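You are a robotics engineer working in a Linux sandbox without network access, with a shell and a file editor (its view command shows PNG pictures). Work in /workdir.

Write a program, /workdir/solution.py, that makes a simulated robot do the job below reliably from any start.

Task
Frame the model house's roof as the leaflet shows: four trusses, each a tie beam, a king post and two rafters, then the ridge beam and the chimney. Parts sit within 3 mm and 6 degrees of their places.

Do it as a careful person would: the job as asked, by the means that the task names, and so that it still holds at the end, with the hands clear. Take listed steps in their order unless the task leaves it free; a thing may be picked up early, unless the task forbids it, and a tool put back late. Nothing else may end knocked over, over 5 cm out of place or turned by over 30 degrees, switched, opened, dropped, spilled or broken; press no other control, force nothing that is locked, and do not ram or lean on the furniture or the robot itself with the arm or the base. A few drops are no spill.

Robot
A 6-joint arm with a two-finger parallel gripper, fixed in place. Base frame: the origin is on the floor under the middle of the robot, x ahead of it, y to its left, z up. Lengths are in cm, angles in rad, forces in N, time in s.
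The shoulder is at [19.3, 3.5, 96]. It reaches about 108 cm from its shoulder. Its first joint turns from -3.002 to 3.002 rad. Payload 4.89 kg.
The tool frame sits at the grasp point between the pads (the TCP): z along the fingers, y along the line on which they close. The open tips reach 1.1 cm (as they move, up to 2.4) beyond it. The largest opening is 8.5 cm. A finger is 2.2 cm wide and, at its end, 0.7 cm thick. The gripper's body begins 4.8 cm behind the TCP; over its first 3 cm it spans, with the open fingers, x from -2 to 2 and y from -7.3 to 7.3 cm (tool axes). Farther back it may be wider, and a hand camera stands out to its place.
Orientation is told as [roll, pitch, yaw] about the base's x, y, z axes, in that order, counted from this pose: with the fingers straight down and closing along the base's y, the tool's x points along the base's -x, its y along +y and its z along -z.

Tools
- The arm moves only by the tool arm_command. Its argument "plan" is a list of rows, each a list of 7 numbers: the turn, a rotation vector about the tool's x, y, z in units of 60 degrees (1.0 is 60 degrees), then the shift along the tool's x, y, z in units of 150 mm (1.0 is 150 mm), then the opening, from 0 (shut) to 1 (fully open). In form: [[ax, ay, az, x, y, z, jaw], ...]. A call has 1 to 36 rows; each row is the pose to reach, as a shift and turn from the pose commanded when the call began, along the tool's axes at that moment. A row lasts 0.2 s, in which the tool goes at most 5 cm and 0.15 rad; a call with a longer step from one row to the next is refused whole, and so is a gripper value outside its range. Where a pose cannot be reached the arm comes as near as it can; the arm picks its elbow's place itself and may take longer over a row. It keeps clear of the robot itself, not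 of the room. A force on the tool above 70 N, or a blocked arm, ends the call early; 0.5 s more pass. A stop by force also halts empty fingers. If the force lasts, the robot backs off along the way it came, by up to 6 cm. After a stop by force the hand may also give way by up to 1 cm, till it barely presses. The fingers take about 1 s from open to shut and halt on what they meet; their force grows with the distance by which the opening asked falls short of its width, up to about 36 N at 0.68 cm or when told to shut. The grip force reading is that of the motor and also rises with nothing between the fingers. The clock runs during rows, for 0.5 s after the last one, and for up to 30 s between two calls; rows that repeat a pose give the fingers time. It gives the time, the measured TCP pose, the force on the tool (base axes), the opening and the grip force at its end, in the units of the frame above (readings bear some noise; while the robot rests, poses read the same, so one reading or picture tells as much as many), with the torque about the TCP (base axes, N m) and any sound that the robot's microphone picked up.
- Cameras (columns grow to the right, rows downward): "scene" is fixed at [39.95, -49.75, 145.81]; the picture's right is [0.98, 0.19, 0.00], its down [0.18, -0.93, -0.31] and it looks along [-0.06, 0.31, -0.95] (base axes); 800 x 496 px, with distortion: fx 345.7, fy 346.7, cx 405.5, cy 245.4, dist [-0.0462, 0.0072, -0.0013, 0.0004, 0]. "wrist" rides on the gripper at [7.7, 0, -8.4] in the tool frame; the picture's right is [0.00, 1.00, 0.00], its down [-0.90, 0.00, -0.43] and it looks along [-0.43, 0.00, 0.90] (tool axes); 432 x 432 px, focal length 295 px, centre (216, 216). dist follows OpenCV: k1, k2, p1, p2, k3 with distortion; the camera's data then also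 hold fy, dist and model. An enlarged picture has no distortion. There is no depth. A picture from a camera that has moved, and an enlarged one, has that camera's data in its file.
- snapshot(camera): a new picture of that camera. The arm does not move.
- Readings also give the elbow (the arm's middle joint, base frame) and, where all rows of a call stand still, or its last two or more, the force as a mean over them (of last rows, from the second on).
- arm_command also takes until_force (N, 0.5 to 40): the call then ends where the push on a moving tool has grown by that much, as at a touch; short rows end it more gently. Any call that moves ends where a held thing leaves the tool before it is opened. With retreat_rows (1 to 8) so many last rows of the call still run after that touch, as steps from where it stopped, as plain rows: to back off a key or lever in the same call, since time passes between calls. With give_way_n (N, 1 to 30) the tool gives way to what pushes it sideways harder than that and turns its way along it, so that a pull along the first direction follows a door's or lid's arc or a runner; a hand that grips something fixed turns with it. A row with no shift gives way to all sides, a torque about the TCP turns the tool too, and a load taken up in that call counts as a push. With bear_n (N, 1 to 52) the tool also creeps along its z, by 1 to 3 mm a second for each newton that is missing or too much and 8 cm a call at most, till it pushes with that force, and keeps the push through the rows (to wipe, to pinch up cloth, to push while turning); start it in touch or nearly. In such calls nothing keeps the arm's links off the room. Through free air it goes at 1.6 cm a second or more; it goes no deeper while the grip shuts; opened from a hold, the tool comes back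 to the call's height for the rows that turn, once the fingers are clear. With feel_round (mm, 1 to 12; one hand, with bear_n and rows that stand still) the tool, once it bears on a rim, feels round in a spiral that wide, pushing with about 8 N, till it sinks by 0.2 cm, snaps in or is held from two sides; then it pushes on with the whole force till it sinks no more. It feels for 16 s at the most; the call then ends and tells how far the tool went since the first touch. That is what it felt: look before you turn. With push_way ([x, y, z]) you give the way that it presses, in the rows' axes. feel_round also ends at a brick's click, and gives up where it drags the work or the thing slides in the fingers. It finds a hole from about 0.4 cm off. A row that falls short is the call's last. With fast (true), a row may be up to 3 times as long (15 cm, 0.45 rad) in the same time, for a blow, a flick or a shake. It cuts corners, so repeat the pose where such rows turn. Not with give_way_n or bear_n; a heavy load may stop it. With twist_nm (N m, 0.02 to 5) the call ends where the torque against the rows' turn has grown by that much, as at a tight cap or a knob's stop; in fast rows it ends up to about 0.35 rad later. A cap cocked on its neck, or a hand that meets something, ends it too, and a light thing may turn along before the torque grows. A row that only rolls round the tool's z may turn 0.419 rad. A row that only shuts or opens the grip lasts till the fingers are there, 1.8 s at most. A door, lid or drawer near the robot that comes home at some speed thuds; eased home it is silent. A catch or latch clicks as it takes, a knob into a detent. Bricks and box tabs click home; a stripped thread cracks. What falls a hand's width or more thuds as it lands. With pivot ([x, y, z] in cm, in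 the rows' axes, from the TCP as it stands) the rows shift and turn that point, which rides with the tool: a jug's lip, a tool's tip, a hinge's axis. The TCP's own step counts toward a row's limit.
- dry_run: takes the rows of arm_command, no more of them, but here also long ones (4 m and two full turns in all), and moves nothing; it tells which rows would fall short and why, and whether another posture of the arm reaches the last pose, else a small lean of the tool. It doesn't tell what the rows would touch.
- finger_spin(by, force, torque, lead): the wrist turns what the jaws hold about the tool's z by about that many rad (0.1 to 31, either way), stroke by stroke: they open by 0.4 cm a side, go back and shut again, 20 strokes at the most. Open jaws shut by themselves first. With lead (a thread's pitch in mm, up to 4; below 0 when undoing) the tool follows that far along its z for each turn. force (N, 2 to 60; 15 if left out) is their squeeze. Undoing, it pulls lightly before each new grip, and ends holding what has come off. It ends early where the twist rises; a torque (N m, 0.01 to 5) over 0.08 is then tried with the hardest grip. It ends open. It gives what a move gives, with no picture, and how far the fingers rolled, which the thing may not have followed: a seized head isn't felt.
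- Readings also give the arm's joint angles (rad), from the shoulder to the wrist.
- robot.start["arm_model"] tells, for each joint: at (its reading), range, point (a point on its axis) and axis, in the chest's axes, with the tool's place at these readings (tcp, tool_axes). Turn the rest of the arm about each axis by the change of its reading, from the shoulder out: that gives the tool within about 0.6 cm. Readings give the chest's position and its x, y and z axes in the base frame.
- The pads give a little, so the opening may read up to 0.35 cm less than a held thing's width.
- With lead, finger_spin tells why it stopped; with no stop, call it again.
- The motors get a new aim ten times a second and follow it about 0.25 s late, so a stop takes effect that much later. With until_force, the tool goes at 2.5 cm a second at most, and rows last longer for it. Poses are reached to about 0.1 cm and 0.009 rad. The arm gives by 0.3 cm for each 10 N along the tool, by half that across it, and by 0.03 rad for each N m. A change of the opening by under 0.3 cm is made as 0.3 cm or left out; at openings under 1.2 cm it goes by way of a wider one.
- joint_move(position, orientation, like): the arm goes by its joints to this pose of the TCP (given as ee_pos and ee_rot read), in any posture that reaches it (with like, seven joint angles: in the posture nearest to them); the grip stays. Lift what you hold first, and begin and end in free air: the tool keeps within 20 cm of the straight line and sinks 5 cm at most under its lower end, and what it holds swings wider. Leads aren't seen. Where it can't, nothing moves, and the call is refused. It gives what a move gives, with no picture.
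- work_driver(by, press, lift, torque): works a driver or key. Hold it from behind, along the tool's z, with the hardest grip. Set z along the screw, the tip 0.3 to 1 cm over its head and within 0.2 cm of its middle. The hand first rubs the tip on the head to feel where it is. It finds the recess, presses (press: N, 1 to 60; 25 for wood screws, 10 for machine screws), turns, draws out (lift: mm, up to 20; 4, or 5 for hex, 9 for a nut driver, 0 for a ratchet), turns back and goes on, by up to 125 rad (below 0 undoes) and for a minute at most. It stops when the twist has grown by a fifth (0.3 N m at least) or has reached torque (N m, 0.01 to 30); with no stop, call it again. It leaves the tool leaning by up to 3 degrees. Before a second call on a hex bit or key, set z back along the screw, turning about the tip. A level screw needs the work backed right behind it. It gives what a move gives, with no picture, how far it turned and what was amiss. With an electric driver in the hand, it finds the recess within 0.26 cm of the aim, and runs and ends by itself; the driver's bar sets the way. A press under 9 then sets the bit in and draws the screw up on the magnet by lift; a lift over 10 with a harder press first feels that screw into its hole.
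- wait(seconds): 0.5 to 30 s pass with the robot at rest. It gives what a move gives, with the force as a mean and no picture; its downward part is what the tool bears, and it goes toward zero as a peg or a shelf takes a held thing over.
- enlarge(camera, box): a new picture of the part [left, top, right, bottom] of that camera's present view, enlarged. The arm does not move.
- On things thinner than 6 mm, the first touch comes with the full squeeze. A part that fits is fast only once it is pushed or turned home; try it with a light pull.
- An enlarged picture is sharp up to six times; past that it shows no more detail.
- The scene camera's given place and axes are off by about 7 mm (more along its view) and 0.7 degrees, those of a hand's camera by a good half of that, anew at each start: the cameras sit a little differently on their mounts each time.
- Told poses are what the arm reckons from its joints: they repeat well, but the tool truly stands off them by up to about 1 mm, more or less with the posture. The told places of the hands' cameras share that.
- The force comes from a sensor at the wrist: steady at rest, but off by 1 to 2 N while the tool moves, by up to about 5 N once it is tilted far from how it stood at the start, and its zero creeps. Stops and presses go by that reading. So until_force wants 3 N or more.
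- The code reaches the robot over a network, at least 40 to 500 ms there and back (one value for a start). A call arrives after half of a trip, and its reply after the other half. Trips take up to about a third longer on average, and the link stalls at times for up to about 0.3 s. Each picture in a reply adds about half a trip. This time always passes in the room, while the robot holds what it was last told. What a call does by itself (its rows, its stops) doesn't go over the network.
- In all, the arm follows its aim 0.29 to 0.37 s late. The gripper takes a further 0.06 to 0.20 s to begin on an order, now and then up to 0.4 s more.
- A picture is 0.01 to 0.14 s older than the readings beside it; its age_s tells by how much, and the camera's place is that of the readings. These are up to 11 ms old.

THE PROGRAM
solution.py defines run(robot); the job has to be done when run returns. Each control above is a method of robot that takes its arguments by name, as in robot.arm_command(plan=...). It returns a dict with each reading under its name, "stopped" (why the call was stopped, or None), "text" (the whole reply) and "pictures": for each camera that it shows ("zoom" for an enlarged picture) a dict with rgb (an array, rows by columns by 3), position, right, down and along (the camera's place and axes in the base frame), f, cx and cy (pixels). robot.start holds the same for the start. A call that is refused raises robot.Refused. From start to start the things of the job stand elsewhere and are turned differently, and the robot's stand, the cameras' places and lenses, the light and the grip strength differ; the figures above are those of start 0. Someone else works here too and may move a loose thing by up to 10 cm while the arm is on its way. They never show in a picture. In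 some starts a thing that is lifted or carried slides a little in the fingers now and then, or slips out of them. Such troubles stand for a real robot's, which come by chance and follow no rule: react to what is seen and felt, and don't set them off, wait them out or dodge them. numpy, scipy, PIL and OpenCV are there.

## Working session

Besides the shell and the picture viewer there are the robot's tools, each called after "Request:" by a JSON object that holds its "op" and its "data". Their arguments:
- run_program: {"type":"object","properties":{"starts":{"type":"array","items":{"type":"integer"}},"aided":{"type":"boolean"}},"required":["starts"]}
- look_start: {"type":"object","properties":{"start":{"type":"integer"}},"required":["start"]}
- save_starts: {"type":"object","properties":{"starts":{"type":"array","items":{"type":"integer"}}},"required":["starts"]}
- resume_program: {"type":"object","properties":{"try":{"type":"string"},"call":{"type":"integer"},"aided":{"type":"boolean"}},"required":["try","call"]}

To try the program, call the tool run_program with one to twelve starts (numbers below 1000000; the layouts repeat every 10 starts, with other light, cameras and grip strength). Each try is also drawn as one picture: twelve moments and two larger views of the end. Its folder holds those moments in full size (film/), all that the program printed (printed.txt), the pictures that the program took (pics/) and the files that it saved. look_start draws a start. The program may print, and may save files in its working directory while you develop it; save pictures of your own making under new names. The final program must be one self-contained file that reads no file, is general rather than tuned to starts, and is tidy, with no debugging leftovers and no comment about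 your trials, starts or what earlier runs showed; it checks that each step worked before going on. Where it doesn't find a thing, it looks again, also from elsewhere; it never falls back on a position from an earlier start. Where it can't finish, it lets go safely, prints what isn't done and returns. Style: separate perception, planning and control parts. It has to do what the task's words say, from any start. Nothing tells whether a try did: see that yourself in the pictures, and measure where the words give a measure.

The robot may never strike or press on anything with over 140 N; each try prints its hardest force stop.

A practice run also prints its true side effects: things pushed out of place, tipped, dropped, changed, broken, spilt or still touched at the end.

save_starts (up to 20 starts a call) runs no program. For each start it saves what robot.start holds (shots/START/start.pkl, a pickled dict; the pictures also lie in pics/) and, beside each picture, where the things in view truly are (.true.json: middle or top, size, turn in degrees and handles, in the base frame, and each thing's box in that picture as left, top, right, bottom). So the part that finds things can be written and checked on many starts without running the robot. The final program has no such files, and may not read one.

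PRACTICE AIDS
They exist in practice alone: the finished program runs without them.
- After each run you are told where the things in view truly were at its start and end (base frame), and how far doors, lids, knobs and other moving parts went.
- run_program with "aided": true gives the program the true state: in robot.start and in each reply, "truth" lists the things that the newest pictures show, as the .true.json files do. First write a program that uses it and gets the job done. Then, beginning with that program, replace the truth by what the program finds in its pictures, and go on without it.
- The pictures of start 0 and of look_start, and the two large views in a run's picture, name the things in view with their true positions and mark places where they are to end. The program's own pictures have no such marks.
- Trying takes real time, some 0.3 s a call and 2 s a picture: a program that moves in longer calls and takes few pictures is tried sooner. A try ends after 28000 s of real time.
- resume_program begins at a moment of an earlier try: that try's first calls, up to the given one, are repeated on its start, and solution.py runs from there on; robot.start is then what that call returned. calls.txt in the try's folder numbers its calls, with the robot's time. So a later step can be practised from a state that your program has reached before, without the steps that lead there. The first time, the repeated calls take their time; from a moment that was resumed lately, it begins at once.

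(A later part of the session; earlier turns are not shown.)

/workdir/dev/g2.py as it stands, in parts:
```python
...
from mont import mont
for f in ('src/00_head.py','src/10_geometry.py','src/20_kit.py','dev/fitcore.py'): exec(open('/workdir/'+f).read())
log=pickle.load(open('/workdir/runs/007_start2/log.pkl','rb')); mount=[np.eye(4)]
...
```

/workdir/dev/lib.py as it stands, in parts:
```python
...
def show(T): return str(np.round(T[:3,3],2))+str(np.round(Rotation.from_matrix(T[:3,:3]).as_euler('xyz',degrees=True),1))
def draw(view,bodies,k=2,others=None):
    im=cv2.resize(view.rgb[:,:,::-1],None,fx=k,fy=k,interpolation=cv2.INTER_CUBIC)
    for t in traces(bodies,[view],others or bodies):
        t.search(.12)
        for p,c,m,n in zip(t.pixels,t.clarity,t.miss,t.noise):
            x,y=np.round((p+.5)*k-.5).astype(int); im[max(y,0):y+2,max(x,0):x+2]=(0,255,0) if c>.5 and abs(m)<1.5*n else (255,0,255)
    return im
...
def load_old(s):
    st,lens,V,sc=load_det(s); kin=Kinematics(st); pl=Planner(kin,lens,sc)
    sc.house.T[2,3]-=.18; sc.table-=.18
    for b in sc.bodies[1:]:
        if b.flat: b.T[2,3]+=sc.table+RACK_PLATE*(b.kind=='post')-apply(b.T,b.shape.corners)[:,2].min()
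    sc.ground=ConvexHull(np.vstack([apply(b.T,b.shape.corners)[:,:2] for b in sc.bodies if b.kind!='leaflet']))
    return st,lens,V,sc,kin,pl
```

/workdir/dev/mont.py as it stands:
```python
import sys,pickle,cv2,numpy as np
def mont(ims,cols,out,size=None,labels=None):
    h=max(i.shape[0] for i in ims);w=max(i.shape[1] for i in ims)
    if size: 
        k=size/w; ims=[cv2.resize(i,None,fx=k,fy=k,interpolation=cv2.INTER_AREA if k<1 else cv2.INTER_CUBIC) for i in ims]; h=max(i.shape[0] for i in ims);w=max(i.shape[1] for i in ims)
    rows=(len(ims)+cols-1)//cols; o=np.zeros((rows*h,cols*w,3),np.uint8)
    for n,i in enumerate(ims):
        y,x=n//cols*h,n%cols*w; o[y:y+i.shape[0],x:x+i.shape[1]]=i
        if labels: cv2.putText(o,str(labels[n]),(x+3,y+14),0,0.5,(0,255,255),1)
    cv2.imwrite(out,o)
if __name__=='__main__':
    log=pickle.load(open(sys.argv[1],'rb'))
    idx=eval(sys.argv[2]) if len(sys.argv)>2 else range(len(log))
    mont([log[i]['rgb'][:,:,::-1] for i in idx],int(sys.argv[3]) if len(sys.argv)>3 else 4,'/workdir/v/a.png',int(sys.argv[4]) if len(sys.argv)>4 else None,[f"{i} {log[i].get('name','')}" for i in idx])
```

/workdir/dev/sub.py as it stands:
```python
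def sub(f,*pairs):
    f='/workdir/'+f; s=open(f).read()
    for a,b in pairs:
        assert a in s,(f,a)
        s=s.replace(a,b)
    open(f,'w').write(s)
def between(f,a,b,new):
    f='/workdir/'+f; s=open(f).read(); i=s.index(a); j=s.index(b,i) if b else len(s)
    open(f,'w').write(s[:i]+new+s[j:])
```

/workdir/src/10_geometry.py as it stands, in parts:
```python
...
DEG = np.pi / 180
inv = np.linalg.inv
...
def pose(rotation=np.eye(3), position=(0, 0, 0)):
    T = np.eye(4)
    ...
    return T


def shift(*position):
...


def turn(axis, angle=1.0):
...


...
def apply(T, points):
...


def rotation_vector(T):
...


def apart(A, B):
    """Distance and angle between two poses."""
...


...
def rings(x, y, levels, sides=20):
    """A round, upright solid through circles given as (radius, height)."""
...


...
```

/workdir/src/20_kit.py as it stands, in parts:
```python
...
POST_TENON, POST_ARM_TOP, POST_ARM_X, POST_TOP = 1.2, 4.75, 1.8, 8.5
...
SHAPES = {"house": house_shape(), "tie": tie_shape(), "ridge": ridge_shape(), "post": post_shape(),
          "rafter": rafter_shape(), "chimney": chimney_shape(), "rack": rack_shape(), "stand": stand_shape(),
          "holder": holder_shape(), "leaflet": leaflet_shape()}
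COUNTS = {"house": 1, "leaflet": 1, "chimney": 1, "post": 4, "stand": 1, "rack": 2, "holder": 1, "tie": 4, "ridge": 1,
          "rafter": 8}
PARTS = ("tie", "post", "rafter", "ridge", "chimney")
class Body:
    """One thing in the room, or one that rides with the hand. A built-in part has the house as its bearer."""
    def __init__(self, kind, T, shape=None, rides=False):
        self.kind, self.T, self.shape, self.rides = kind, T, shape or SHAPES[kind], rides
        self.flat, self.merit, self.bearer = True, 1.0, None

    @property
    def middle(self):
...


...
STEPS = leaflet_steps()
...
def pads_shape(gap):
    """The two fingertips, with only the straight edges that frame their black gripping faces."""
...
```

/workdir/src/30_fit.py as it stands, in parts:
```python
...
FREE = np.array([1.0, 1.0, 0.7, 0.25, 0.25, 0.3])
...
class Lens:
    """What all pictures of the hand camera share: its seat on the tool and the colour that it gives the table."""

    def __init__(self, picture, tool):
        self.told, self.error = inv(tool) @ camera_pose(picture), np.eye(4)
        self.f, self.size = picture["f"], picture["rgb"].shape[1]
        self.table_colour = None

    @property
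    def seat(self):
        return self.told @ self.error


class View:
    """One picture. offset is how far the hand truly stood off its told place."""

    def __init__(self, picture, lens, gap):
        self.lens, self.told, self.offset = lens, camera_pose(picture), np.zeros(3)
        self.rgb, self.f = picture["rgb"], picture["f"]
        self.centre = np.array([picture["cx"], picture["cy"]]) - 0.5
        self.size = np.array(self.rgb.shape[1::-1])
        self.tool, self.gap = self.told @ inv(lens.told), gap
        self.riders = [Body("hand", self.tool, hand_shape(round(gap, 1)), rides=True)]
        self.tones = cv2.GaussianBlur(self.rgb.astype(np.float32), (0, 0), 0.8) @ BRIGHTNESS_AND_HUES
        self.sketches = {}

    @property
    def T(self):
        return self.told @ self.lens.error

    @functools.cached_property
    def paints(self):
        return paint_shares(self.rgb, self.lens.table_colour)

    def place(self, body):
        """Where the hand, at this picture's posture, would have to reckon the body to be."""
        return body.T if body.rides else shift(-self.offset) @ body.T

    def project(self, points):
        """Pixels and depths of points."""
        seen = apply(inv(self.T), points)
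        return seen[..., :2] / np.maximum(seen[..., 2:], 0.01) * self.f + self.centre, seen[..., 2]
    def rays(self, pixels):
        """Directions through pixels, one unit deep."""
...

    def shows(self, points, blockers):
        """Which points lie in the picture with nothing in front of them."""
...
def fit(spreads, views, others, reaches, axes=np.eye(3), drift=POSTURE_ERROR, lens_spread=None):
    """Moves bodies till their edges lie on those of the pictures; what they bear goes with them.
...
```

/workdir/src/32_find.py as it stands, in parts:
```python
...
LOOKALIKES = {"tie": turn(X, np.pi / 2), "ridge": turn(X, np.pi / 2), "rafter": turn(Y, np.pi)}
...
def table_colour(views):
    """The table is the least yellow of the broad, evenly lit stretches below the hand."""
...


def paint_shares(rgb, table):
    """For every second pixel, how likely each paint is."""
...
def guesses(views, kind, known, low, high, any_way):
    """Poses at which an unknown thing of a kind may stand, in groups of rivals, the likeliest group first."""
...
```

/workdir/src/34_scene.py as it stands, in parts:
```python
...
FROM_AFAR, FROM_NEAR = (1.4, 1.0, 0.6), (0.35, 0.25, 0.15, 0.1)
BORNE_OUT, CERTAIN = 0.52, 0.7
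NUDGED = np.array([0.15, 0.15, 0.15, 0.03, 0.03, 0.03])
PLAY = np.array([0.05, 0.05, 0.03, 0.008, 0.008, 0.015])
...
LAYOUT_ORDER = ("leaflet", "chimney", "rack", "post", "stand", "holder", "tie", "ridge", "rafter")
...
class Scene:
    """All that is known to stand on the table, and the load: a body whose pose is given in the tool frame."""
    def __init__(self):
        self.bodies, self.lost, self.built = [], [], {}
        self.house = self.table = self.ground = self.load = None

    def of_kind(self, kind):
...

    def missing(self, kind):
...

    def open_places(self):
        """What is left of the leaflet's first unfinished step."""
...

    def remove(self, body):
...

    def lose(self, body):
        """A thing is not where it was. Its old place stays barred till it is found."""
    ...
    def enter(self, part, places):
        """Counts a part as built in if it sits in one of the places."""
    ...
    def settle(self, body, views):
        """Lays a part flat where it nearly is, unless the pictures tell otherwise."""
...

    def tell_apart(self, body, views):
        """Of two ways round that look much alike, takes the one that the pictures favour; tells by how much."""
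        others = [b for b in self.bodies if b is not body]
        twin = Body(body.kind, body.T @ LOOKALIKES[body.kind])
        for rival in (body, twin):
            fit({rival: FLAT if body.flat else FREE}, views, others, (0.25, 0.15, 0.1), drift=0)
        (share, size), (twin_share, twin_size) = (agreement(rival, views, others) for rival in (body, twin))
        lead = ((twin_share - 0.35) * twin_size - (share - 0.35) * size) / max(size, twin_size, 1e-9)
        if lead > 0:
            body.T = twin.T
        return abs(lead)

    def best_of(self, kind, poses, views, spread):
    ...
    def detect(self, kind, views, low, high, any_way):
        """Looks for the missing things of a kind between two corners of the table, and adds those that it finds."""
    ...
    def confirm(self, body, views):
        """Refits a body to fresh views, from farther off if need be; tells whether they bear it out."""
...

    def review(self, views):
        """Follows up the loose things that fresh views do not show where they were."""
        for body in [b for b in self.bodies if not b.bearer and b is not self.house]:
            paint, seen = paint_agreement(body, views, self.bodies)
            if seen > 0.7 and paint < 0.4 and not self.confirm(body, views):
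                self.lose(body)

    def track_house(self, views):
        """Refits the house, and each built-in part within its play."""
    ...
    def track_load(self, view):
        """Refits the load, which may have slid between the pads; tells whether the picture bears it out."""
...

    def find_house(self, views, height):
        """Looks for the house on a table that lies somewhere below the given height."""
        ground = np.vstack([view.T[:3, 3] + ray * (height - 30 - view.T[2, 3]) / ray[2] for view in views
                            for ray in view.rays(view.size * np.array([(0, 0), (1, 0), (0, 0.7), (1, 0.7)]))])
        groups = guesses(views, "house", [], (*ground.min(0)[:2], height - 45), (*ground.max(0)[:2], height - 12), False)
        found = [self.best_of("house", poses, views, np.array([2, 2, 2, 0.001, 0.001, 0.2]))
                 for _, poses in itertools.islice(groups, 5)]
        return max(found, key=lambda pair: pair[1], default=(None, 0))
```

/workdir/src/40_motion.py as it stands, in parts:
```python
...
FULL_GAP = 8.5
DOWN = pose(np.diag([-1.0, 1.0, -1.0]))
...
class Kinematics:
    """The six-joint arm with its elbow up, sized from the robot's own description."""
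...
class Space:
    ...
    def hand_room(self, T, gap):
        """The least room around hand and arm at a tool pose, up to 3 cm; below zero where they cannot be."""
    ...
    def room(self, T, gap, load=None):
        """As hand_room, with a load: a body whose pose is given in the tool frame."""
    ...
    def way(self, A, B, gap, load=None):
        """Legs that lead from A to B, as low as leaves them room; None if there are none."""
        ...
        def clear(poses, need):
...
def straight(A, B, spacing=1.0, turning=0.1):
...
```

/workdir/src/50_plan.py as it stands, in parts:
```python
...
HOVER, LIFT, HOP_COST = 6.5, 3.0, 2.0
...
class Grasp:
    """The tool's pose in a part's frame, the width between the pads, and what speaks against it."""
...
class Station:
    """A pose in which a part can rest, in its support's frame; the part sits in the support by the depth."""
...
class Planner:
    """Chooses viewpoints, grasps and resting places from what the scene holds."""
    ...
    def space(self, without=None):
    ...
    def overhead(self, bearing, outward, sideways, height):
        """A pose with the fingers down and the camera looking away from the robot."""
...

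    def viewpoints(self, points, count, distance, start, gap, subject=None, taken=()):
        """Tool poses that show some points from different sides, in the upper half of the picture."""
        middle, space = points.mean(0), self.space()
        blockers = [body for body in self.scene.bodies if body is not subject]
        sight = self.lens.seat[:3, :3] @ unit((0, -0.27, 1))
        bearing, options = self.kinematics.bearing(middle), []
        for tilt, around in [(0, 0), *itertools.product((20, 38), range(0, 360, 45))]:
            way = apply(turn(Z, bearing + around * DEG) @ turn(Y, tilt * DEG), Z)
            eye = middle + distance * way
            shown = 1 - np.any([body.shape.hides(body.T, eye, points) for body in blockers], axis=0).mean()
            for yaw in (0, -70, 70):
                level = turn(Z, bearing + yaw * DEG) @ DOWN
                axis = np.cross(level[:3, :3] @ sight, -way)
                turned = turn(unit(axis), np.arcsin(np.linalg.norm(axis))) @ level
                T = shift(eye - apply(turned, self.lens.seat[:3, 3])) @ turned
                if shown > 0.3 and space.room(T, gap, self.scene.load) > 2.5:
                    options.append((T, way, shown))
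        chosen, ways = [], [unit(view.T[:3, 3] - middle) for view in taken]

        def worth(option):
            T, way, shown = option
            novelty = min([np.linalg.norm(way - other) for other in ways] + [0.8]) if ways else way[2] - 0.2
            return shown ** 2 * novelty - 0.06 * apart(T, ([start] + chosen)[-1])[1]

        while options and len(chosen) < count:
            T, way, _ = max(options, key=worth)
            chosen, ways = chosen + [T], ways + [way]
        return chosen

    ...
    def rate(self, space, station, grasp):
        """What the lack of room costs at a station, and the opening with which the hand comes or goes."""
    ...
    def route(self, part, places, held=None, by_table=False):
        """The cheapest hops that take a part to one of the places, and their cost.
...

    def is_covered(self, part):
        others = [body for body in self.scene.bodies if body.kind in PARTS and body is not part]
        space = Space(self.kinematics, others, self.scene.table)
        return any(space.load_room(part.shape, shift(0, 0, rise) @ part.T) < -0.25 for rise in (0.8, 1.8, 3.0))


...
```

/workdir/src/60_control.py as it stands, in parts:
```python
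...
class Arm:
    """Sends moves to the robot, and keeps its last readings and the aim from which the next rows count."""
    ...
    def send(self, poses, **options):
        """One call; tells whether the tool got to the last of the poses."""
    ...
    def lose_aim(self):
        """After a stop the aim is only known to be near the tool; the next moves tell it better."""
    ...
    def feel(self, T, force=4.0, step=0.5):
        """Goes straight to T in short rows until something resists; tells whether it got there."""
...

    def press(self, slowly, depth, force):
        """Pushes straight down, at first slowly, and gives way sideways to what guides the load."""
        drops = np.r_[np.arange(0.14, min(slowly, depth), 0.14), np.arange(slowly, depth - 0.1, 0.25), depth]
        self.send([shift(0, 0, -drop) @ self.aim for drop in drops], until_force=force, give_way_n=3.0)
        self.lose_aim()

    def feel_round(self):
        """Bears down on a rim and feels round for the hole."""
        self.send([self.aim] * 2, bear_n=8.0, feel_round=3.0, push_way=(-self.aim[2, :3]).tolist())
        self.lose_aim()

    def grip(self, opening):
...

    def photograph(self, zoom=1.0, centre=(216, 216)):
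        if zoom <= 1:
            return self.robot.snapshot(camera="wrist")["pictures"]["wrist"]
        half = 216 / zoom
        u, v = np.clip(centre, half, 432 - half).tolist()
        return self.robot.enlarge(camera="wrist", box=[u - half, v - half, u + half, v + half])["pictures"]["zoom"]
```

```bash
cd /workdir; export OMP_NUM_THREADS=1 OPENBLAS_NUM_THREADS=1; cat > dev/t2.py <<'EOF'
exec(open('/workdir/dev/lib.py').read())
st,lens,V,sc,kin,pl=load_old(int(sys.argv[1]))
for k,step in zip(('tie','post'),STEPS):
    for b,p in zip(sc.of_kind(k),step): b.T=sc.house.T@p.T; sc.enter(b,[p])
P=sc.open_places()
def desc(T): return f"lean {np.degrees(np.arccos(-T[2,2])):.0f} camz {T[2,0]:.2f}"
for b in sc.of_kind('rafter'):
    t0=time.time(); hops,c=pl.route(b,P[1:2]); print(show(b.T),b.flat,round(c,1),round(time.time()-t0,1)); sp=pl.space(b); S=Station(b.T)
    for h in hops or []:
        g=h.grasp; print('    w',g.width,'gcost %.1f'%g.cost,'tip',apply(g.T,(0,0,2.4)).round(1),desc(S.T@g.T),'lack %.1f'%pl.rate(sp,S,g)[0],'->',h.station.support and h.station.support.kind,desc(h.station.T@g.T),'lack %.1f'%pl.rate(sp,h.station,g)[0], 'head down' if h.station.T[2,0]>.9 else ''); S=h.station
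print([(b.kind,b.middle.round()) for b in sc.bodies if b.kind in('holder','chimney','rack','house','leaflet')])
EOF
python3 dev/t2.py 12; python3 dev/t2.py 20
```

```text
[14.21 75.48 77.14][  1.3  -0.5 -45.6] False 3.4 2.4
    w 1.4 gcost 0.5 tip [-0.1  0.  -1.2] lean 1 camz 0.01 lack 0.4 -> house lean 0 camz -0.00 lack 0.4 
[10.9  72.17 77.11][  1.7  -0.1 -46. ] False 3.4 0.3
    w 1.4 gcost 0.5 tip [-0.1  0.  -1.2] lean 2 camz -0.00 lack 0.4 -> house lean 0 camz 0.00 lack 0.4 
[34.51 68.86 74.7 ][90.   0.  62.4] True 15.4 2.3
    w 1.6 gcost 1.3 tip [ 3.7 -0.2 -1.8] lean 15 camz 0.26 lack 0.6 -> house lean 75 camz -0.97 lack 0.4 head down
    w 1.4 gcost 0.6 tip [ 0.2  0.  -1.5] lean 30 camz 0.50 lack 0.4 -> house lean 60 camz -0.87 lack 0.4 
[12.64 59.6  75.19][  86.6    4.9 -141.1] False 12.9 3.5
    w 1.6 gcost 1.3 tip [-3.7 -0.2  1.8] lean 25 camz -0.42 lack 0.6 -> holder lean 60 camz 0.87 lack 0.4 
    w 1.4 gcost 1.4 tip [-1.9  0.   1.6] lean 60 camz 0.87 lack 0.4 -> house lean 30 camz -0.50 lack 1.4 
[26.14 51.21 74.7 ][90.  0. 74.] True 13.5 3.6
    w 1.6 gcost 1.7 tip [-3.8  0.   1.8] lean 30 camz -0.50 lack 0.8 -> holder lean 60 camz 0.87 lack 0.4 
    w 1.4 gcost 1.4 tip [-1.9  0.   1.6] lean 60 camz 0.87 lack 0.4 -> house lean 30 camz -0.50 lack 1.4 
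[ 2.88 62.83 74.7 ][ 90.   -0.  141.7] True 11.9 0.8
    w 1.6 gcost 1.7 tip [ 3.8  0.  -1.8] lean 30 camz -0.50 lack 0.7 -> holder lean 60 camz 0.87 lack 0.4 head down
    w 1.4 gcost 0.6 tip [-0.6  0.  -0.2] lean 30 camz -0.50 lack 0.7 -> house lean 60 camz 0.87 lack 0.4 
[43.02 66.92 74.7 ][  90.     0.  -124.6] True 18.3 4.3
    w 1.35 gcost 1.0 tip [-1.4 -0.2  0.8] lean 15 camz -0.26 lack 0.6 -> house lean 77 camz 0.81 lack 0.5 
    w 1.4 gcost 0.5 tip [0.4 0.  0. ] lean 0 camz 0.00 lack 0.4 -> holder lean 0 camz 0.00 lack 0.4 
    w 1.4 gcost 1.4 tip [-1.9  0.   1.6] lean 60 camz 0.87 lack 0.4 -> house lean 30 camz -0.50 lack 1.4 
[20.13 85.1  75.05][  90.6   -4.  -139.2] False inf 0.3
[('house', array([46., 46., 78.])), ('leaflet', array([65., 72., 88.])), ('chimney', array([31., 84., 81.])), ('rack', array([22., 64., 76.])), ('rack', array([12., 74., 76.])), ('holder', array([30., 77., 75.]))]
[48.87 29.7  74.99][ 81.8   1.9 146. ] False 11.9 2.6
    w 1.35 gcost 1.2 tip [ 0.1  0.3 -0.2] lean 51 camz 0.77 lack 0.6 -> holder lean 54 camz -0.59 lack 0.4 head down
    w 1.4 gcost 0.5 tip [-1.2  0.  -0.6] lean 30 camz -0.50 lack 0.4 -> house lean 60 camz 0.87 lack 0.4 
[64.64 31.44 77.12][  3.5   0.2 -50.9] False 3.6 0.3
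    w 1.4 gcost 0.6 tip [ 1.2  0.  -2.1] lean 3 camz -0.00 lack 0.5 -> house lean 0 camz 0.00 lack 0.4 
[73.67  8.28 75.16][ -0.  -25.1 120.5] True 3.7 0.2
    w 1.4 gcost 0.6 tip [-0.4  0.  -0.4] lean 5 camz 0.09 lack 0.4 -> house lean 30 camz 0.50 lack 0.4 
[63.42 14.83 77.06][-1.5  0.  90.6] False 3.4 0.2
    w 1.4 gcost 0.5 tip [-0.1  0.  -1.2] lean 1 camz -0.00 lack 0.4 -> house lean 0 camz 0.00 lack 0.4 
[ 80.8  -12.75  74.64][90.  -0.  27.3] True 11.7 0.5
    w 1.35 gcost 1.2 tip [ 0.1  0.3 -0.2] lean 45 camz 0.71 lack 0.7 -> holder lean 54 camz -0.59 lack 0.4 head down
    w 1.4 gcost 0.5 tip [-1.2  0.  -0.6] lean 30 camz -0.50 lack 0.4 -> house lean 60 camz 0.87 lack 0.4 
[80.88 37.74 74.64][ 90.    0.  -26.2] True 14.0 3.4
    w 1.6 gcost 1.7 tip [-3.8  0.   1.8] lean 30 camz -0.50 lack 0.7 -> holder lean 60 camz 0.87 lack 0.4 
    w 1.4 gcost 1.4 tip [-1.9  0.   1.6] lean 60 camz -0.87 lack 0.4 -> house lean 30 camz 0.50 lack 1.4 
[45.39 16.04 74.45][ 90.5   0.  -91.4] False inf 0.1
[48.68 12.45 74.64][90.  -0.  59.1] True 11.9 0.6
    w 1.6 gcost 1.7 tip [ 3.8  0.  -1.8] lean 30 camz -0.50 lack 1.0 -> holder lean 60 camz 0.87 lack 0.4 head down
    w 1.4 gcost 0.5 tip [-1.2  0.  -0.6] lean 30 camz -0.50 lack 0.4 -> house lean 60 camz 0.87 lack 0.4 
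[('house', array([ 64., -10.,  78.])), ('leaflet', array([ 97., -11.,  88.])), ('rack', array([59., 32., 76.])), ('rack', array([61., 15., 76.])), ('holder', array([76., 19., 75.]))]
```

```bash
cd /workdir; cat > src/70_survey.py <<'EOF'


# ======================================================================================================
# The job: looking around
# ======================================================================================================

MOST_ZOOM = 2.5


class Setback(Exception):
    """A step did not work out. The scene holds what is known of the outcome, so the job can go on from there."""


class Surveyor:
    """Takes the hand and its camera around the table, and keeps the scene up to date."""

    def __init__(self, robot):
        self.arm, self.scene, self.kinematics = Arm(robot), Scene(), Kinematics(robot.start)
        self.lens = Lens(robot.start["pictures"]["wrist"], self.arm.tool)
        self.planner = Planner(self.kinematics, self.lens, self.scene)
        self.scene.table = self.arm.tool[2, 3] - 24

    @property
    def gap(self):
        return round(self.arm.gap if self.scene.load else self.arm.opening, 1)

    def go(self, T):
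        legs = self.planner.space().way(self.arm.aim, T, self.gap, self.scene.load)
        if legs is None:
            raise Setback("no clear way for the arm")
        if not self.arm.follow(legs):
            raise Setback("the arm stopped on its way")

    def look(self, points=None):
        """A view from where the hand is, enlarged as far as some points allow."""
        zoom, centre = 1.0, None
        if points is not None:
            pixels = self.lens.pixels(apply(inv(self.arm.tool), points))
            zoom = min(MOST_ZOOM, self.lens.size / (1.15 * np.ptp(pixels, axis=0).max() + 30))
            centre = (pixels.min(0) + pixels.max(0)) / 2
        view, load = View(self.arm.photograph(zoom, centre), self.lens, self.arm.gap), self.scene.load
        if load:
            view.riders.append(Body(load.kind, view.tool @ load.T, rides=True))
        return view

    def look_round(self, points, count, distance, subject=None, taken=()):
        """Views of some points from different sides."""
        views = []
        for T in self.planner.viewpoints(points, count, distance, self.arm.aim, self.gap, subject, taken):
            self.go(T)
            views.append(self.look(points))
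        if not views:
            raise Setback("no place to look from")
        return views

    def view_house(self, count):
        house = self.scene.house
        return self.look_round(apply(house.T, house.shape.corners), count, 36, house)

    def view_table(self, stagger=0.0):
        """Views that cover the table around the house."""
        views = []
        for T in self.planner.survey(self.arm.aim, self.gap, stagger):
            self.go(T)
            views.append(self.look())
        return views

    def find_house(self):
        """Sweeps the camera across the front of the robot till the house shows."""
        height, views = self.arm.tool[2, 3] + 3, []
        bearings = (-28, 0, 28, 56)[::1 if self.kinematics.bearing(self.arm.tool[:3, 3]) < 14 * DEG else -1]
        for reach, bearing in [(50, b) for b in (*bearings, 84, -56)] + [(64, b) for b in range(-42, 71, 28)]:
            self.go(self.planner.overhead(bearing * DEG, reach, 0, height))
            views.append(self.look())
            if len(views) > 1 and self.scene.find_house(views[-2:], height):
                return views
        raise Setback("the house is not to be seen")

    def survey(self):
        """Finds the house, the camera's true seat and all that stands on the table."""
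        self.arm.opening = FULL_GAP
        views = self.find_house() + self.view_house(4) + self.view_table()
        self.scene.calibrate(views)
        self.scene.detect_layout(views)
        for body in [body for body in self.scene.bodies if body.merit < CERTAIN and body.kind != "leaflet"]:
            self.inspect(body)
        if any(self.scene.missing(kind) for kind in COUNTS):
            self.scene.detect_layout(views + self.view_table(0.5))

    def inspect(self, body):
        """Has a close look at a thing from two sides; tells whether it is there."""
        points = apply(body.T, body.shape.corners)
        views = self.look_round(points, 2, 14 + 1.6 * body.shape.radius, body)
        if self.scene.examine(body, views):
            return True
        self.scene.lose(body)
        return False

    def search(self, kind):
        """Looks for the missing things of a kind: around where they last were, and then all over the table."""
        for body in [body for body in self.scene.lost if body.kind == kind]:
            views = []
            for radius, count, distance in ((11, 3, 30), (22, 4, 40)):
                middle = np.r_[body.middle[:2], self.scene.table + 2]
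                views += self.look_round(middle + rings(0, 0, [(radius, 0)], 12), count, distance, body, views)
                self.scene.review(views)
                if self.scene.detect(kind, views, middle[:2] - radius - 8, middle[:2] + radius + 8, kind in PARTS):
                    return
        views = self.view_house(4) + self.view_table(np.random.default_rng(len(self.planner.failed)).uniform(-0.5, 0.5))
        self.scene.review(views)
        if not self.scene.detect(kind, views, *self.scene.bounds, kind in PARTS):
            raise Setback(f"a {kind} is not to be found")
EOF
cat > src/80_job.py <<'EOF'


# ======================================================================================================
# The job: building
# ======================================================================================================

MOST_SETBACKS = 40
GOOD_ENOUGH = {"tie": 6.0, "post": 6.0, "rafter": 13.0, "ridge": 6.0, "chimney": 6.0}


class Builder(Surveyor):
    """Takes the parts to their places, one carry at a time."""

    def __init__(self, robot):
        super().__init__(robot)
        self.latest = self.grasp = None

    def choose(self, places):
        """The part to take next, and the first hop of its route."""
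        kind, scene = places[0].kind, self.scene
        parts = [part for part in scene.of_kind(kind) if not part.bearer]
        if scene.missing(kind) and (not parts or any(body.kind == kind for body in scene.lost)):
            self.search(kind)
            return self.choose(places)
        parts.sort(key=lambda part: (self.planner.is_covered(part), part is not self.latest, self.planner.precedence(part)))
        for goals, by_table in ((places[:1], False), (places, True)):
            routes = []
            for part in parts:
                if kind == "rafter" and not part.examined and not self.inspect(part):
                    raise Setback("a rafter is not where it was")
                hops, cost = self.planner.route(part, goals, by_table=by_table)
                routes += [(cost + 10 * self.planner.is_covered(part), part, hops[0])] if hops else []
                if routes and routes[-1][0] < GOOD_ENOUGH[kind]:
                    break
            if routes:
                return min(routes, key=lambda route: route[0])[1:]
        raise Setback(f"no {kind} can be reached")

    def take(self, part, hop):
        """Takes a part from where it rests, and lifts it clear."""
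        arm, scene, grasp = self.arm, self.scene, hop.grasp
        back, before, self.latest = shift(0, 0, -HOVER), part.T, part
        arm.opening = hop.to_take
        self.go(part.T @ grasp.T @ back)
        view = self.look(apply(part.T, part.shape.corners))
        if not scene.follow(part, view):
            scene.lose(part)
            raise Setback(f"a {part.kind} is not where it was")
        distance, angle = apart(before @ grasp.T, part.T @ grasp.T)
        T = view.place(part) @ grasp.T
        if distance > 0.8 or angle > 0.12 or self.planner.space(part).hand_room(T, hop.to_take) < -0.1:
            raise Setback(f"a {part.kind} lies otherwise than thought")
        arm.follow([straight(arm.aim, T @ shift(0, 0, 2 - HOVER))])
        if not arm.feel(T) and apart(arm.tool, T)[0] > 0.5:
            self.give_up(part, T, "the fingers met something on their way to")
        arm.grip(0)
        if abs(arm.gap - grasp.width) > 0.25:
            arm.grip(hop.to_take)
            self.give_up(part, T, "the fingers did not close on")
        scene.take_up(part, arm.tool, grasp)
        self.grasp = grasp
        if not arm.feel(shift(0, 0, LIFT + part.sunk) @ arm.aim, 15):
            raise Setback(f"a {part.kind} did not come free")

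    def give_up(self, part, T, what):
        self.planner.failed.append(T)
        self.arm.feel(self.arm.aim @ shift(0, 0, -HOVER), 8)
        part.examined = False
        self.inspect(part)
        raise Setback(f"{what} a {part.kind}")

    def sight(self, station):
        """Looks at the load over its station; tells the tool pose that would set it down there."""
        scene, load = self.scene, self.scene.load
        view = self.look(np.vstack([apply(T, load.shape.corners) for T in (self.arm.tool @ load.T, station.T)]))
        if not scene.track_load(view):
            raise Setback(f"the {load.kind} does not sit in the fingers as it should")
        if station.support is scene.house:
            scene.track_house([view])
        elif station.support and not scene.follow(station.support, view):
            scene.lose(station.support)
            raise Setback(f"the {station.support.kind} is not where it was")
        play = scene.play(station.place) if station.place else np.eye(4)
        T = station.T if station.support is None else view.place(station.support) @ play @ station.local
        return T @ inv(load.T), view

    def put(self, hop):
        """Carries the load to its station, lets it down there and lets go."""
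        arm, scene, station = self.arm, self.scene, hop.station
        kind, planned = scene.load.kind, station.T @ inv(scene.load.T)
        self.go(shift(0, 0, station.depth + LIFT) @ planned)
        for attempt in range(5):
            T, _ = self.sight(station)
            distance, angle = apart(T, planned)
            if (distance > 0.5 or angle > 0.08) and self.planner.space().hand_room(T, hop.to_leave) < 0:
                raise Setback(f"the hand has no room to put the {kind} down")
            if arm.tool[2, 3] - T[2, 3] > station.depth + 1:
                arm.feel(shift(0, 0, station.depth + 1.5) @ T, 5, 1.0)
                arm.feel(shift(0, 0, station.depth + 0.45) @ T, 5)
                T, _ = self.sight(station)
            if self.let_down(T, station, attempt):
                break
            arm.feel(shift(0, 0, T[2, 3] + station.depth + 1.3 - arm.aim[2, 3]) @ arm.aim, 20)
        else:
            self.planner.failed.append(T)
            raise Setback(f"the {kind} does not go into its place")
        self.let_go(hop.to_leave, station)

    def let_down(self, T, station, attempt):
        """Brings the load down from just above its station; tells whether it went home."""
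        arm = self.arm
        aside = np.abs(apply(arm.tool @ inv(T), apply(T @ self.scene.load.T, self.scene.load.shape.corners))
                       - apply(T @ self.scene.load.T, self.scene.load.shape.corners))[:, :2].max()
        if aside > 0.07 and station.support:
            arm.feel(shift(0, 0, station.depth + 0.9) @ T, 5)
        height = arm.tool[2, 3] - T[2, 3]
        if station.place:
            arm.press(T, height - station.depth + 0.4, 10.0)
        else:
            arm.press(T, height - station.depth + 0.4, 5.0)
        left = arm.tool[2, 3] - T[2, 3]
        if attempt >= 1 and left > station.depth - 0.35 and station.support:
            arm.feel_round()
        seated, _ = self.sight(station)
        corners = apply(self.scene.load.T, self.scene.load.shape.corners)
        return np.abs(apply(arm.tool, corners) - apply(seated, corners)).max() < (0.25 if station.place else 0.6)

    def let_go(self, opening, station):
        """Opens the fingers, draws them back and sees how the part stands."""
        arm, scene = self.arm, self.scene
        arm.grip(opening)
        part = self.latest = scene.set_down(arm.tool, station.depth)
        arm.feel(arm.aim @ shift(0, 0, -HOVER), 8)
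        view = self.look(apply(part.T, part.shape.corners))
        if not scene.follow(part, view) and not self.inspect(part):
            raise Setback(f"the {part.kind} did not stay where it was put")
        if station.place:
            scene.enter(part, [station.place])
            if not part.bearer:
                raise Setback(f"{station.place.name} does not sit as it should")

    def carry_on(self, places):
        """The hop for a load that does not sit in the fingers as planned."""
        load = self.scene.load
        held = Grasp(inv(load.T), self.grasp.width)
        part = Body(load.kind, self.arm.tool @ load.T)
        for by_table in (False, True):
            hops, _ = self.planner.route(part, places, held, by_table)
            if hops:
                return hops[0]
        raise Setback(f"no place for the {load.kind} as it is held")

    def check_load(self):
        """Notes a load that has left the fingers."""
        if self.scene.load and self.arm.gap < self.grasp.width - 0.6:
            self.scene.lose(self.scene.set_down(self.arm.tool, 0.0))
            self.arm.grip(3.0)

    def advance(self, places):
        if self.scene.load:
            self.put(self.carry_on(places))
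            return
        part, hop = self.choose(places)
        self.take(part, hop)
        self.put(hop)

    def check_roof(self):
        """Sees whether all that was built still sits in its place."""
        scene = self.scene
        views = self.view_house(3)
        scene.track_house(views)
        for place, part in list(scene.built.items()):
            if scene.merit(part, views, scene.bodies) < BORNE_OUT and self.inspect(part):
                scene.enter(part, [place])

    def build(self):
        setbacks, checked = 0, 0
        while setbacks < MOST_SETBACKS:
            try:
                places = self.scene.open_places()
                if self.scene.ground is None:
                    self.survey()
                elif len(self.scene.built) != checked and (not places or places in STEPS) and not self.scene.load:
                    self.check_roof()
                    checked = len(self.scene.built)
                elif places:
                    self.advance(places)
                else:
                    return
            except (Setback, self.arm.robot.Refused) as trouble:
                print(f"Trying again: {trouble}.")
                setbacks += 1
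                self.check_load()

    def finish(self):
        """Leaves the hand empty and clear, and says what is not done."""
        undone = [place.name for step in STEPS for place in step if place not in self.scene.built]
        print(f"Not done: {', '.join(undone)}." if undone else "The roof is framed.")


def run(robot):
    builder = Builder(robot)
    builder.build()
    builder.finish()
EOF
cat > /tmp/e.py <<'EOF'
exec(open('/workdir/dev/sub.py').read())
sub('src/20_kit.py',("""        self.flat, self.merit, self.bearer = True, 1.0, None
""","""        self.flat, self.merit, self.bearer = True, 1.0, None
        self.sunk, self.examined, self.views = 0.0, False, []
"""))
sub('src/30_fit.py',("""        return self.told @ self.error

""","""        return self.told @ self.error

    def pixels(self, points):
        \"\"\"Where points, given in the tool frame, show in the whole picture or come nearest to it.\"\"\"
        seen = apply(inv(self.seat), points)
        return np.clip(seen[:, :2] / np.maximum(seen[:, 2:], 1) * self.f + self.size / 2, 0, self.size)

"""),
("""    @functools.cached_property
    def paints(self):
        return paint_shares(self.rgb, self.lens.table_colour)
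""","""    @property
    def paints(self):
        if self.painted[0] is not self.lens.table_colour:
            self.painted = self.lens.table_colour, paint_shares(self.rgb, self.lens.table_colour)
        return self.painted[1]
"""),("self.sketches = {}","self.sketches, self.painted = {}, (None, None)"))
sub('src/34_scene.py',("self.house = self.table = self.ground = self.load = None","self.house = self.table = self.bounds = self.ground = self.load = None"),
("""    def tell_apart(self""","""    def take_up(self, part, tool, grasp):
        \"\"\"Makes a part the load. The pads have squared it up between them; along them it sits as it lay.\"\"\"
        error, pad = inv(tool) @ part.T @ grasp.T, np.array([0, 0, 1.5])
        kept = shift(apply(error, pad) * (1, 0, 1)) @ turn(Y, rotation_vector(error)[1]) @ shift(-pad)
        self.remove(part)
        self.load = Body(part.kind, kept @ inv(grasp.T))

    def set_down(self, tool, sunk):
        part, self.load = Body(self.load.kind, tool @ self.load.T), None
        part.flat, part.sunk, part.examined = False, sunk, True
        self.bodies.append(part)
        return part

    def tell_apart(self"""),
("""    def review(self, views):""","""    def examine(self, body, views):
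        \"\"\"Refits a body to close views from several sides; tells whether they bear it out.\"\"\"
        if body.kind in PARTS:
            body.flat = False
        if not self.confirm(body, views):
            return False
        if body.kind in PARTS:
            fit({body: FREE}, views, self.bodies, FROM_NEAR, drift=0)
            self.settle(body, views)
        if body.kind in LOOKALIKES and not body.bearer:
            self.tell_apart(body, views)
        body.examined, body.views = True, views
        return True

    def follow(self, body, view):
        \"\"\"Refits a body to one fresh view, and to the last ones too if it has not moved since.\"\"\"
        before = body.T
        if not self.confirm(body, [view]):
            return False
        distance, angle = apart(before @ shift(body.shape.centre), body.T @ shift(body.shape.centre))
        if distance > 0.5 or angle > 0.1:
            body.views, body.examined = [], False
        if body.views and not body.flat:
            fit({body: NUDGED}, body.views + [view], self.bodies, FROM_NEAR[1:])
        body.views = body.views[-2:] + [view]
        return True

    def review(self, views):"""))
between('src/34_scene.py',"    def find_house(self",None,'''    def find_house(self, views, height):
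        """Looks for the house on a table that lies somewhere below the given height; tells whether it is there."""
        views[0].lens.table_colour = table_colour(views)
        ground = np.vstack([view.T[:3, 3] + ray * (height - 30 - view.T[2, 3]) / ray[2] for view in views
                            for ray in view.rays(view.size * np.array([(0, 0), (1, 0), (0, 0.7), (1, 0.7)]))])
        groups = guesses(views, "house", [], (*ground.min(0)[:2], height - 45), (*ground.max(0)[:2], height - 12), False)
        found = [self.best_of("house", poses, views, 2 * UPRIGHT) for _, poses in itertools.islice(groups, 5)]
        house, merit = max(found, key=lambda pair: pair[1], default=(None, 0))
        if merit > 0.6:
            self.house, self.bodies, self.table = house, [house], house.T[2, 3]
        return merit > 0.6

    def calibrate(self, views):
        """Finds the camera's true seat from the fingertips, which ride with it, and from the house, which does not."""
        lens, house = views[0].lens, self.house
        wide = [view for view in views if view.f < 1.01 * lens.f]
        lens.table_colour = table_colour(sorted(wide, key=lambda view: np.linalg.norm(view.T[:3, 3] - house.middle))[:6])
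        pads = {Body("pads", view.tool, pads_shape(view.gap), rides=True): np.zeros(6) for view in wide[1::3]}
        for body, view in zip(pads, wide[1::3]):
            view.riders.append(body)
        fit(pads, wide[1::3], [], (1.5, 1.2, 1.0, 0.6, 0.3, 0.2, 0.1, 0.1), lens_spread=np.repeat((0.6, 0.0), 3))
        house.T = self.best_of("house", [house.T, house.T @ shift(-1.75, 0, 0) @ turn(Z, np.pi) @ shift(1.75, 0, 0),
                                         house.T @ turn(Z, np.pi)], views, UPRIGHT)[0].T
        fit({house: UPRIGHT, **pads}, views, [], (0.45, 0.45, 0.35, 0.3, 0.2, 0.15, 0.1, 0.1, 0.1),
            lens_spread=np.repeat((0.3, 0.01), 3))
        self.table = house.T[2, 3]
        eyes = np.array([view.T[:2, 3] for view in views] + [house.middle[:2]])
        self.bounds = np.minimum(eyes.min(0) - 16, house.middle[:2] - 50), np.maximum(eyes.max(0) + 16, house.middle[:2] + 50)

    def detect_layout(self, views):
        """Finds what is missing of the things as they are laid out; the table is known to reach as far as they do."""
        for kind in LAYOUT_ORDER:
            for body in self.detect(kind, views, *self.bounds, kind == "rafter"):
                body.sunk = POST_TENON * (kind == "post")
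        self.ground = ConvexHull(np.vstack([apply(body.T, body.shape.corners)[:, :2] for body in self.bodies if body.kind != "leaflet"]))
''')
sub('src/34_scene.py',("NUDGED = ","UPRIGHT = np.array([1.0, 1.0, 1.0, 0.001, 0.001, 0.1])\nNUDGED = "))
sub('src/50_plan.py',("""    def viewpoints(self""","""    def survey(self, start, gap, stagger):
        \"\"\"Poses over the table around the house, row by row from the corner that is nearest to the start.\"\"\"
        house, space, rows = self.scene.house.middle, self.space(), []
        bearing, reach = self.kinematics.bearing(house), np.linalg.norm((house - self.kinematics.base)[:2])
        side = 1 if self.kinematics.bearing(start[:3, 3]) < bearing else -1
        for row, outward in enumerate(reach + np.array((-20, -2, 16)) + 9 * stagger):
            for sideways in (np.arange(-48, 49, 24) + 16 * stagger * (-1) ** row) * side * (-1) ** row:
                poses = (self.overhead(bearing, share * outward, share * sideways, self.scene.table + 32)
                         for share in (1.0, 0.94, 0.88, 0.82, 1.15))
                rows += itertools.islice((T for T in poses if space.room(T, gap, self.scene.load) > 2.5), 1)
        return rows

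    def viewpoints(self"""),
("""    def is_covered(self""","""    def precedence(self, part):
        \"\"\"What lies on top goes first, and then what lies nearest to the house.\"\"\"
        return np.linalg.norm((part.middle - self.scene.house.middle)[:2]) - 30 * (part.middle[2] - self.scene.table > 1.0)

    def is_covered(self"""))
between('src/60_control.py',"    def press(self","    def feel_round",'''    def press(self, T, slowly, force):
        """Pushes down to T and a little beyond, at first slowly, and gives way sideways to what guides the load."""
        height = self.aim[2, 3] - T[2, 3]
        heights = np.r_[np.arange(height - 0.14, max(height - slowly, 0), -0.14), np.arange(max(height - slowly, 0), -0.25, -0.22), -0.35]
        self.send([shift(0, 0, rise) @ T for rise in heights], until_force=force, give_way_n=3.0)
        self.lose_aim()

''')
sub('src/60_control.py',("def photograph(self, zoom=1.0, centre=(216, 216)):\n        if zoom <= 1:","def photograph(self, zoom, centre):\n        if zoom < 1.15:"))
EOF
python3 /tmp/e.py
cat > dev/tail.py <<'EOF'


# ---- development tail
import pickle, os, time, sys, traceback
np.set_printoptions(suppress=True,linewidth=200,precision=3)
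CFG=eval(open('/workdir/dev/cfg.txt').read())
def show(T): return str(np.round(T[:3,3],2))+str(np.round(Rotation.from_matrix(T[:3,:3]).as_euler('xyz',degrees=True),1))
def lean(T): return f"lean {np.degrees(np.arccos(np.clip(-T[2,2],-1,1))):.0f} camz {T[2,0]:.2f}"
LOGF=open('log.txt','w'); D=dict(calls=0,pics=[],b=None,ck=0)
_print=print
def L(*a):
    b=D['b']; _print(f"[{D['calls']} t={b.arm.reading['t'] if b else 0:.0f}]",*a,file=LOGF,flush=True)
def print(*a): L('!!!',*a); _print(f"[{D['calls']}]",*a)
class Counted:
    def __init__(s,r): s.r=r; s.start=r.start; s.Refused=r.Refused
    def __getattr__(s,n):
        f=getattr(s.r,n)
        def g(**k):
            out=f(**k); D['calls']+=1; return out
        return g
def wrap(cls,name,after=None,before=None):
    f=getattr(cls,name)
    def g(s,*a,**k):
        t0=time.process_time(); pre=before(s,*a,**k) if before else None
        out=f(s,*a,**k)
        if after: after(s,out,pre,time.process_time()-t0,*a,**k)
        return out
    setattr(cls,name,g)
def note():
    if D['pics'] and D['pics'][-1].get('view') is not None:
        p=D['pics'][-1]; v=p['view']; sc=D['b'].scene
        p.update(bodies=[(b.kind,b.T) for b in sc.bodies],riders=[(b.kind,b.T) for b in v.riders[1:]],offset=v.offset)
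def _photo(s,pic,pre,dt,*a):
    if D['pics']: D['pics'][-1].pop('view',None)
    D['pics'].append(dict({k:pic[k] for k in ('position','right','down','along','f','cx','cy')},jpg=cv2.imencode('.jpg',pic['rgb'],[1,97,cv2.IMWRITE_JPEG_SAMPLING_FACTOR,cv2.IMWRITE_JPEG_SAMPLING_FACTOR_444])[1],name=f"{D['calls']} {sys._getframe(4).f_code.co_name}",gap=s.gap,tool=s.tool,bodies=[]))
wrap(Arm,'photograph',_photo)
def _look(s,v,pre,dt,*a): D['pics'][-1]['view']=v; note()
wrap(Surveyor,'look',_look)
def _send(s,ok,pre,dt,poses,**o):
    r=s.reading
    if not ok or CFG.get('verbose') or 'give_way_n' in o or 'bear_n' in o: L('   send',len(poses),o,ok,'off',(s.tool-poses[-1])[:3,3].round(2),'%.3f'%apart(s.tool,poses[-1])[1],'F',r['wrist_force'],'M',r['wrist_torque'],'gap',r['finger_gap'],r['stopped'],[l for l in r['text'].split('\n') if l.split(':')[0] not in r and l.strip()][:3] if not ok and not r['stopped'] else '',r.get('sound',''))
wrap(Arm,'send',_send)
wrap(Arm,'grip',lambda s,o,p,dt,op:L('  grip',op,'gap',s.gap,s.reading['grasp_force'],'F',s.reading['wrist_force']))
wrap(Scene,'find_house',lambda s,o,p,dt,*a:L('find_house',o,show(s.house.T) if o else '','%.1fs'%dt))
wrap(Scene,'calibrate',lambda s,o,p,dt,v:L('calibrated',show(s.house.T),show(v[0].lens.error),'%.2f'%s.merit(s.house,v,[]),v[0].lens.table_colour,'%.1fs'%dt))
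wrap(Scene,'detect',lambda s,o,p,dt,k,*a:(note(),dt>.01 and L('detect',k,[(b.middle.round(1).tolist(),round(float(b.merit),2),b.flat) for b in o],'missing',s.missing(k),'%.1fs'%dt)))
for n in ('follow','examine'): wrap(Scene,n,lambda s,o,p,dt,b,v,n=n:(note(),L(' ',n,f"pic {len(D['pics'])-1}",b.kind,o,'%.2f'%b.merit,b.flat,show(b.T),'moved',show(inv(p)@b.T))),lambda s,b,v:b.T)
wrap(Scene,'tell_apart',lambda s,o,p,dt,b,v:len(v)<5 and L('  tell_apart %.2f'%o,'FLIPPED'*int(apart(p,b.T)[1]>1)),lambda s,b,v:b.T)
wrap(Scene,'track_load',lambda s,o,p,dt,v:(note(),L('  load',f"pic {len(D['pics'])-1}",'%.2f'%s.load.merit,'moved',show(shift(0,0,-1.5)@s.load.T@inv(p)@shift(0,0,1.5)),'%.1fs'%dt)),lambda s,v:s.load.T)
wrap(Scene,'track_house',lambda s,o,p,dt,v:(note(),L('  house %.2f'%s.merit(s.house,v,s.bodies),'moved',show(inv(p)@s.house.T),'offset',v[0].offset,[round(float(s.merit(b,v,s.bodies)),2) for b in s.built.values()] if len(v)>1 else '')),lambda s,v:s.house.T)
wrap(Scene,'enter',lambda s,o,p,dt,b,P:L('ENTER',P[0].name,b.bearer is not None,min((show(inv(s.house.T@T)@p) for T in P[0].poses if apart(s.house.T@T,p)[1]<1),default='?')),lambda s,b,P:b.T)
wrap(Planner,'route',lambda s,o,p,dt,b,*a,**k:L(' route',b.kind,b.middle.round(1),'%.1f'%o[1],[(h.grasp.width,h.to_take,h.station.support and h.station.support.kind,lean(h.station.T@h.grasp.T)) for h in o[0] or []],'%.1fs'%dt))
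wrap(Builder,'take',None,lambda s,b,h:L('TAKE',b.kind,show(b.T),'tip',apply(h.grasp.T,(0,0,2.4)).round(1),lean(b.T@h.grasp.T)))
wrap(Builder,'put',None,lambda s,h:L('PUT',h.station.place.name if h.station.place else h.station.support and h.station.support.kind))
wrap(Builder,'sight',lambda s,o,p,dt,st:L('  sight: load is off by',show(inv(o[0]@s.scene.load.T)@s.arm.tool@s.scene.load.T)))
def checkpoint(s,*a):
    sc=s.scene; note()
    if sc.load: return
    keep={b:b.views for b in sc.bodies+sc.lost}; names=[p for st in STEPS for p in st]
    B=[dict({k:v for k,v in vars(b).items() if k not in('shape','views','bearer')},built=next((names.index(p) for p,q in sc.built.items() if q is b),None),lost=b in sc.lost,latest=b is s.latest) for b in sc.bodies+sc.lost]
    pickle.dump(dict(B=B,start=D['start'],error=s.lens.error,colour=s.lens.table_colour,table=sc.table,bounds=sc.bounds,ground=sc.ground.points,aim=s.arm.aim,doubt=s.arm.doubt,opening=s.arm.opening,reading={k:v for k,v in s.arm.reading.items() if k!='pictures'},calls=D['calls']),open(f"ck{D['calls']}.pkl",'wb'))
    L('--- checkpoint',D['calls'],'built',len(sc.built))
    if len(sc.built)>=CFG.get('upto',99) or s.arm.reading['t']>CFG.get('tmax',1e9): raise SystemExit
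wrap(Builder,'advance',None,checkpoint)
def restore(robot,f):
    d=pickle.load(open(f,'rb')); robot.start=d['start']; s=Builder(robot); sc=s.scene; names=[p for st in STEPS for p in st]
    for e in d['B']:
        b=Body(e['kind'],e['T']); vars(b).update({k:v for k,v in e.items() if k not in('built','lost','latest')}); (sc.lost if e['lost'] else sc.bodies).append(b)
        if b.kind=='house': sc.house=b
        if e['built'] is not None: sc.built[names[e['built']]]=b; b.bearer=sc.house
        if e['latest']: s.latest=b
    s.lens.error,s.lens.table_colour,sc.table,sc.bounds,sc.ground=d['error'],d['colour'],d['table'],d['bounds'],ConvexHull(d['ground'])
    s.arm.aim,s.arm.doubt,s.arm.opening,s.arm.reading,D['calls'],D['start']=d['aim'],d['doubt'],d['opening'],d['reading'],d['calls'],d['start']
    return s
def run(robot):
    robot=Counted(robot)
    if CFG.get('resume'): b=restore(robot,CFG['resume'])
    else:
        st=robot.start; D['start']=dict(st,pictures={'wrist':dict(st['pictures']['wrist'],rgb=st['pictures']['wrist']['rgb'][:1])}); b=Builder(robot)
    D['b']=b
    global MOST_SETBACKS
    MOST_SETBACKS=CFG.get('setbacks',MOST_SETBACKS)
    try: b.build(); b.finish()
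    except SystemExit: pass
    except Exception: _print(traceback.format_exc()[-900:]); L(traceback.format_exc())
    finally:
        note()
        for p in D['pics']: p.pop('view',None)
        pickle.dump(dict(log=D['pics'],error=b.lens.error,colour=b.lens.table_colour,start=D['start']),open('log.pkl','wb')); L('END cpu %.0f'%time.process_time()); LOGF.close()
EOF
cat > dev/rv.py <<'EOF'
exec(open('/workdir/dev/lib.py').read())
d,V=logged(sys.argv[1]); ims=[];lab=[]
for i in eval(sys.argv[2]):
    v,B,R=V(i)
    k=float(sys.argv[4]) if len(sys.argv)>4 else 1.3
    ims.append(draw(v,B+R,k,B) if len(sys.argv)<6 else cv2.resize(v.rgb[:,:,::-1],None,fx=k,fy=k)); lab.append(f"{i} {d['log'][i]['name']}")
mont(ims,int(sys.argv[3]) if len(sys.argv)>3 else 3,'/workdir/v/a.png',None,lab)
EOF
cat >> dev/lib.py <<'EOF'
def rundir(r): return sorted(glob.glob(f'/workdir/runs/{r}' if '_' in r else f'/workdir/runs/{r}_*'))[0]
def logged(r):
    d=pickle.load(open(rundir(r)+'/log.pkl','rb')); st=d['start']
    tool=pose(Rotation.from_euler('xyz',st['ee_rot']).as_matrix(),st['ee_pos'])@DOWN
    lens=Lens(st['pictures']['wrist'],tool); lens.error=d['error']; lens.table_colour=d['colour']; d['lens']=lens
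    def V(i):
        p=d['log'][i]; v=View(dict(p,rgb=cv2.imdecode(p['jpg'],1)),lens,p['gap']); v.offset=p.get('offset',v.offset)
        R=[Body(k,T,rides=True) for k,T in p.get('riders',[]) if k in SHAPES]; v.riders+=R
        return v,[Body(k,T) for k,T in p['bodies']],R
    return d,V
EOF
echo "dict(upto=9,setbacks=4)" > dev/cfg.txt; dev/build.sh dev/tail.py
```

```text
2038 solution.py
```

Request:
{"op": "run_program", "data": {"starts": [12]}}

```text
start 12: the program ran to its end; ended at 432 s after 223 calls; force stops 0; side effects: tie beam is still touched; picture: runs/017_start12/film.png
truly, at the start (base frame, cm): model house middle [46.4, 45.7, 77.8], turned 46.0 degrees; rafter middle [12.6, 59.6, 75.3], turned -141.0 degrees; rafter middle [42.9, 67.0, 74.7], turned -125.0 degrees; rafter middle [26.0, 51.2, 74.7], turned 74.0 degrees; rafter middle [34.4, 68.9, 74.7], turned 62.0 degrees; rafter middle [2.8, 62.8, 74.7], turned 142.0 degrees; rafter middle [10.8, 72.1, 77.2], turned -45.0 degrees; rafter middle [14.1, 75.5, 77.2], turned -45.0 degrees; rafter middle [20.2, 85.1, 75.0], turned 41.0 degrees; tie beam middle [53.4, 32.9, 74.7], turned 45.0 degrees; king post middle [59.6, 5.8, 79.5], turned -49.0 degrees; tie beam middle [69.1, 49.5, 74.7], turned 119.0 degrees; king post middle [63.1, 8.9, 79.5], turned -49.0 degrees; tie beam middle [56.6, 28.6, 74.7], turned -132.0 degrees; king post middle [66.7, 12.0, 79.5], turned -49.0 degrees; tie beam middle [58.7, 17.9, 74.7], turned 43.0 degrees
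truly, at the end (base frame, cm): model house middle [48.1, 48.2, 77.8], turned 46.0 degrees; rafter middle [12.6, 59.6, 75.3], turned -141.0 degrees; rafter middle [42.9, 67.0, 74.7], turned -125.0 degrees; rafter middle [34.4, 68.9, 74.7], turned 62.0 degrees; rafter middle [2.8, 62.8, 74.7], turned 142.0 degrees; rafter middle [10.8, 72.1, 77.2], turned -45.0 degrees; rafter middle [20.2, 85.1, 75.0], turned 41.0 degrees; tie beam middle [30.4, 78.4, 89.8], turned 43.0 degrees; king post middle [59.6, 5.8, 79.5], turned -49.0 degrees; tie beam middle [69.1, 49.5, 74.7], turned 119.0 degrees; king post middle [63.1, 8.9, 79.5], turned -49.0 degrees; tie beam middle [56.6, 28.6, 74.7], turned -132.0 degrees; king post middle [66.7, 12.0, 79.5], turned -49.0 degrees; tie beam middle [58.7, 17.9, 74.7], turned 43.0 degrees; king post middle [70.2, 15.1, 79.5], turned -49.0 degrees; ridge beam middle [36.5, 29.7, 74.8], turned -38.0 degrees
[110] Trying again: the hand has no room to put the tie down.
[162] Trying again: the tie does not go into its place.
[221] Trying again: the tie does not go into its place.
[223] Trying again: the holder is not where it was.
[223] Not done: tie beam 1, tie beam 2, tie beam 3, tie beam 4, king post 1, king post 2, king post 3, king post 4, rafter 1 on the chimney's side, rafter 2 on the chimney's side, rafter 3 on the chimney's side, rafter 4 on the chimney's side, rafter 1 on the far side, rafter 2 on the far side, rafter 3 on the far side, rafter 4 on the far side, ridge beam, chimney.
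```

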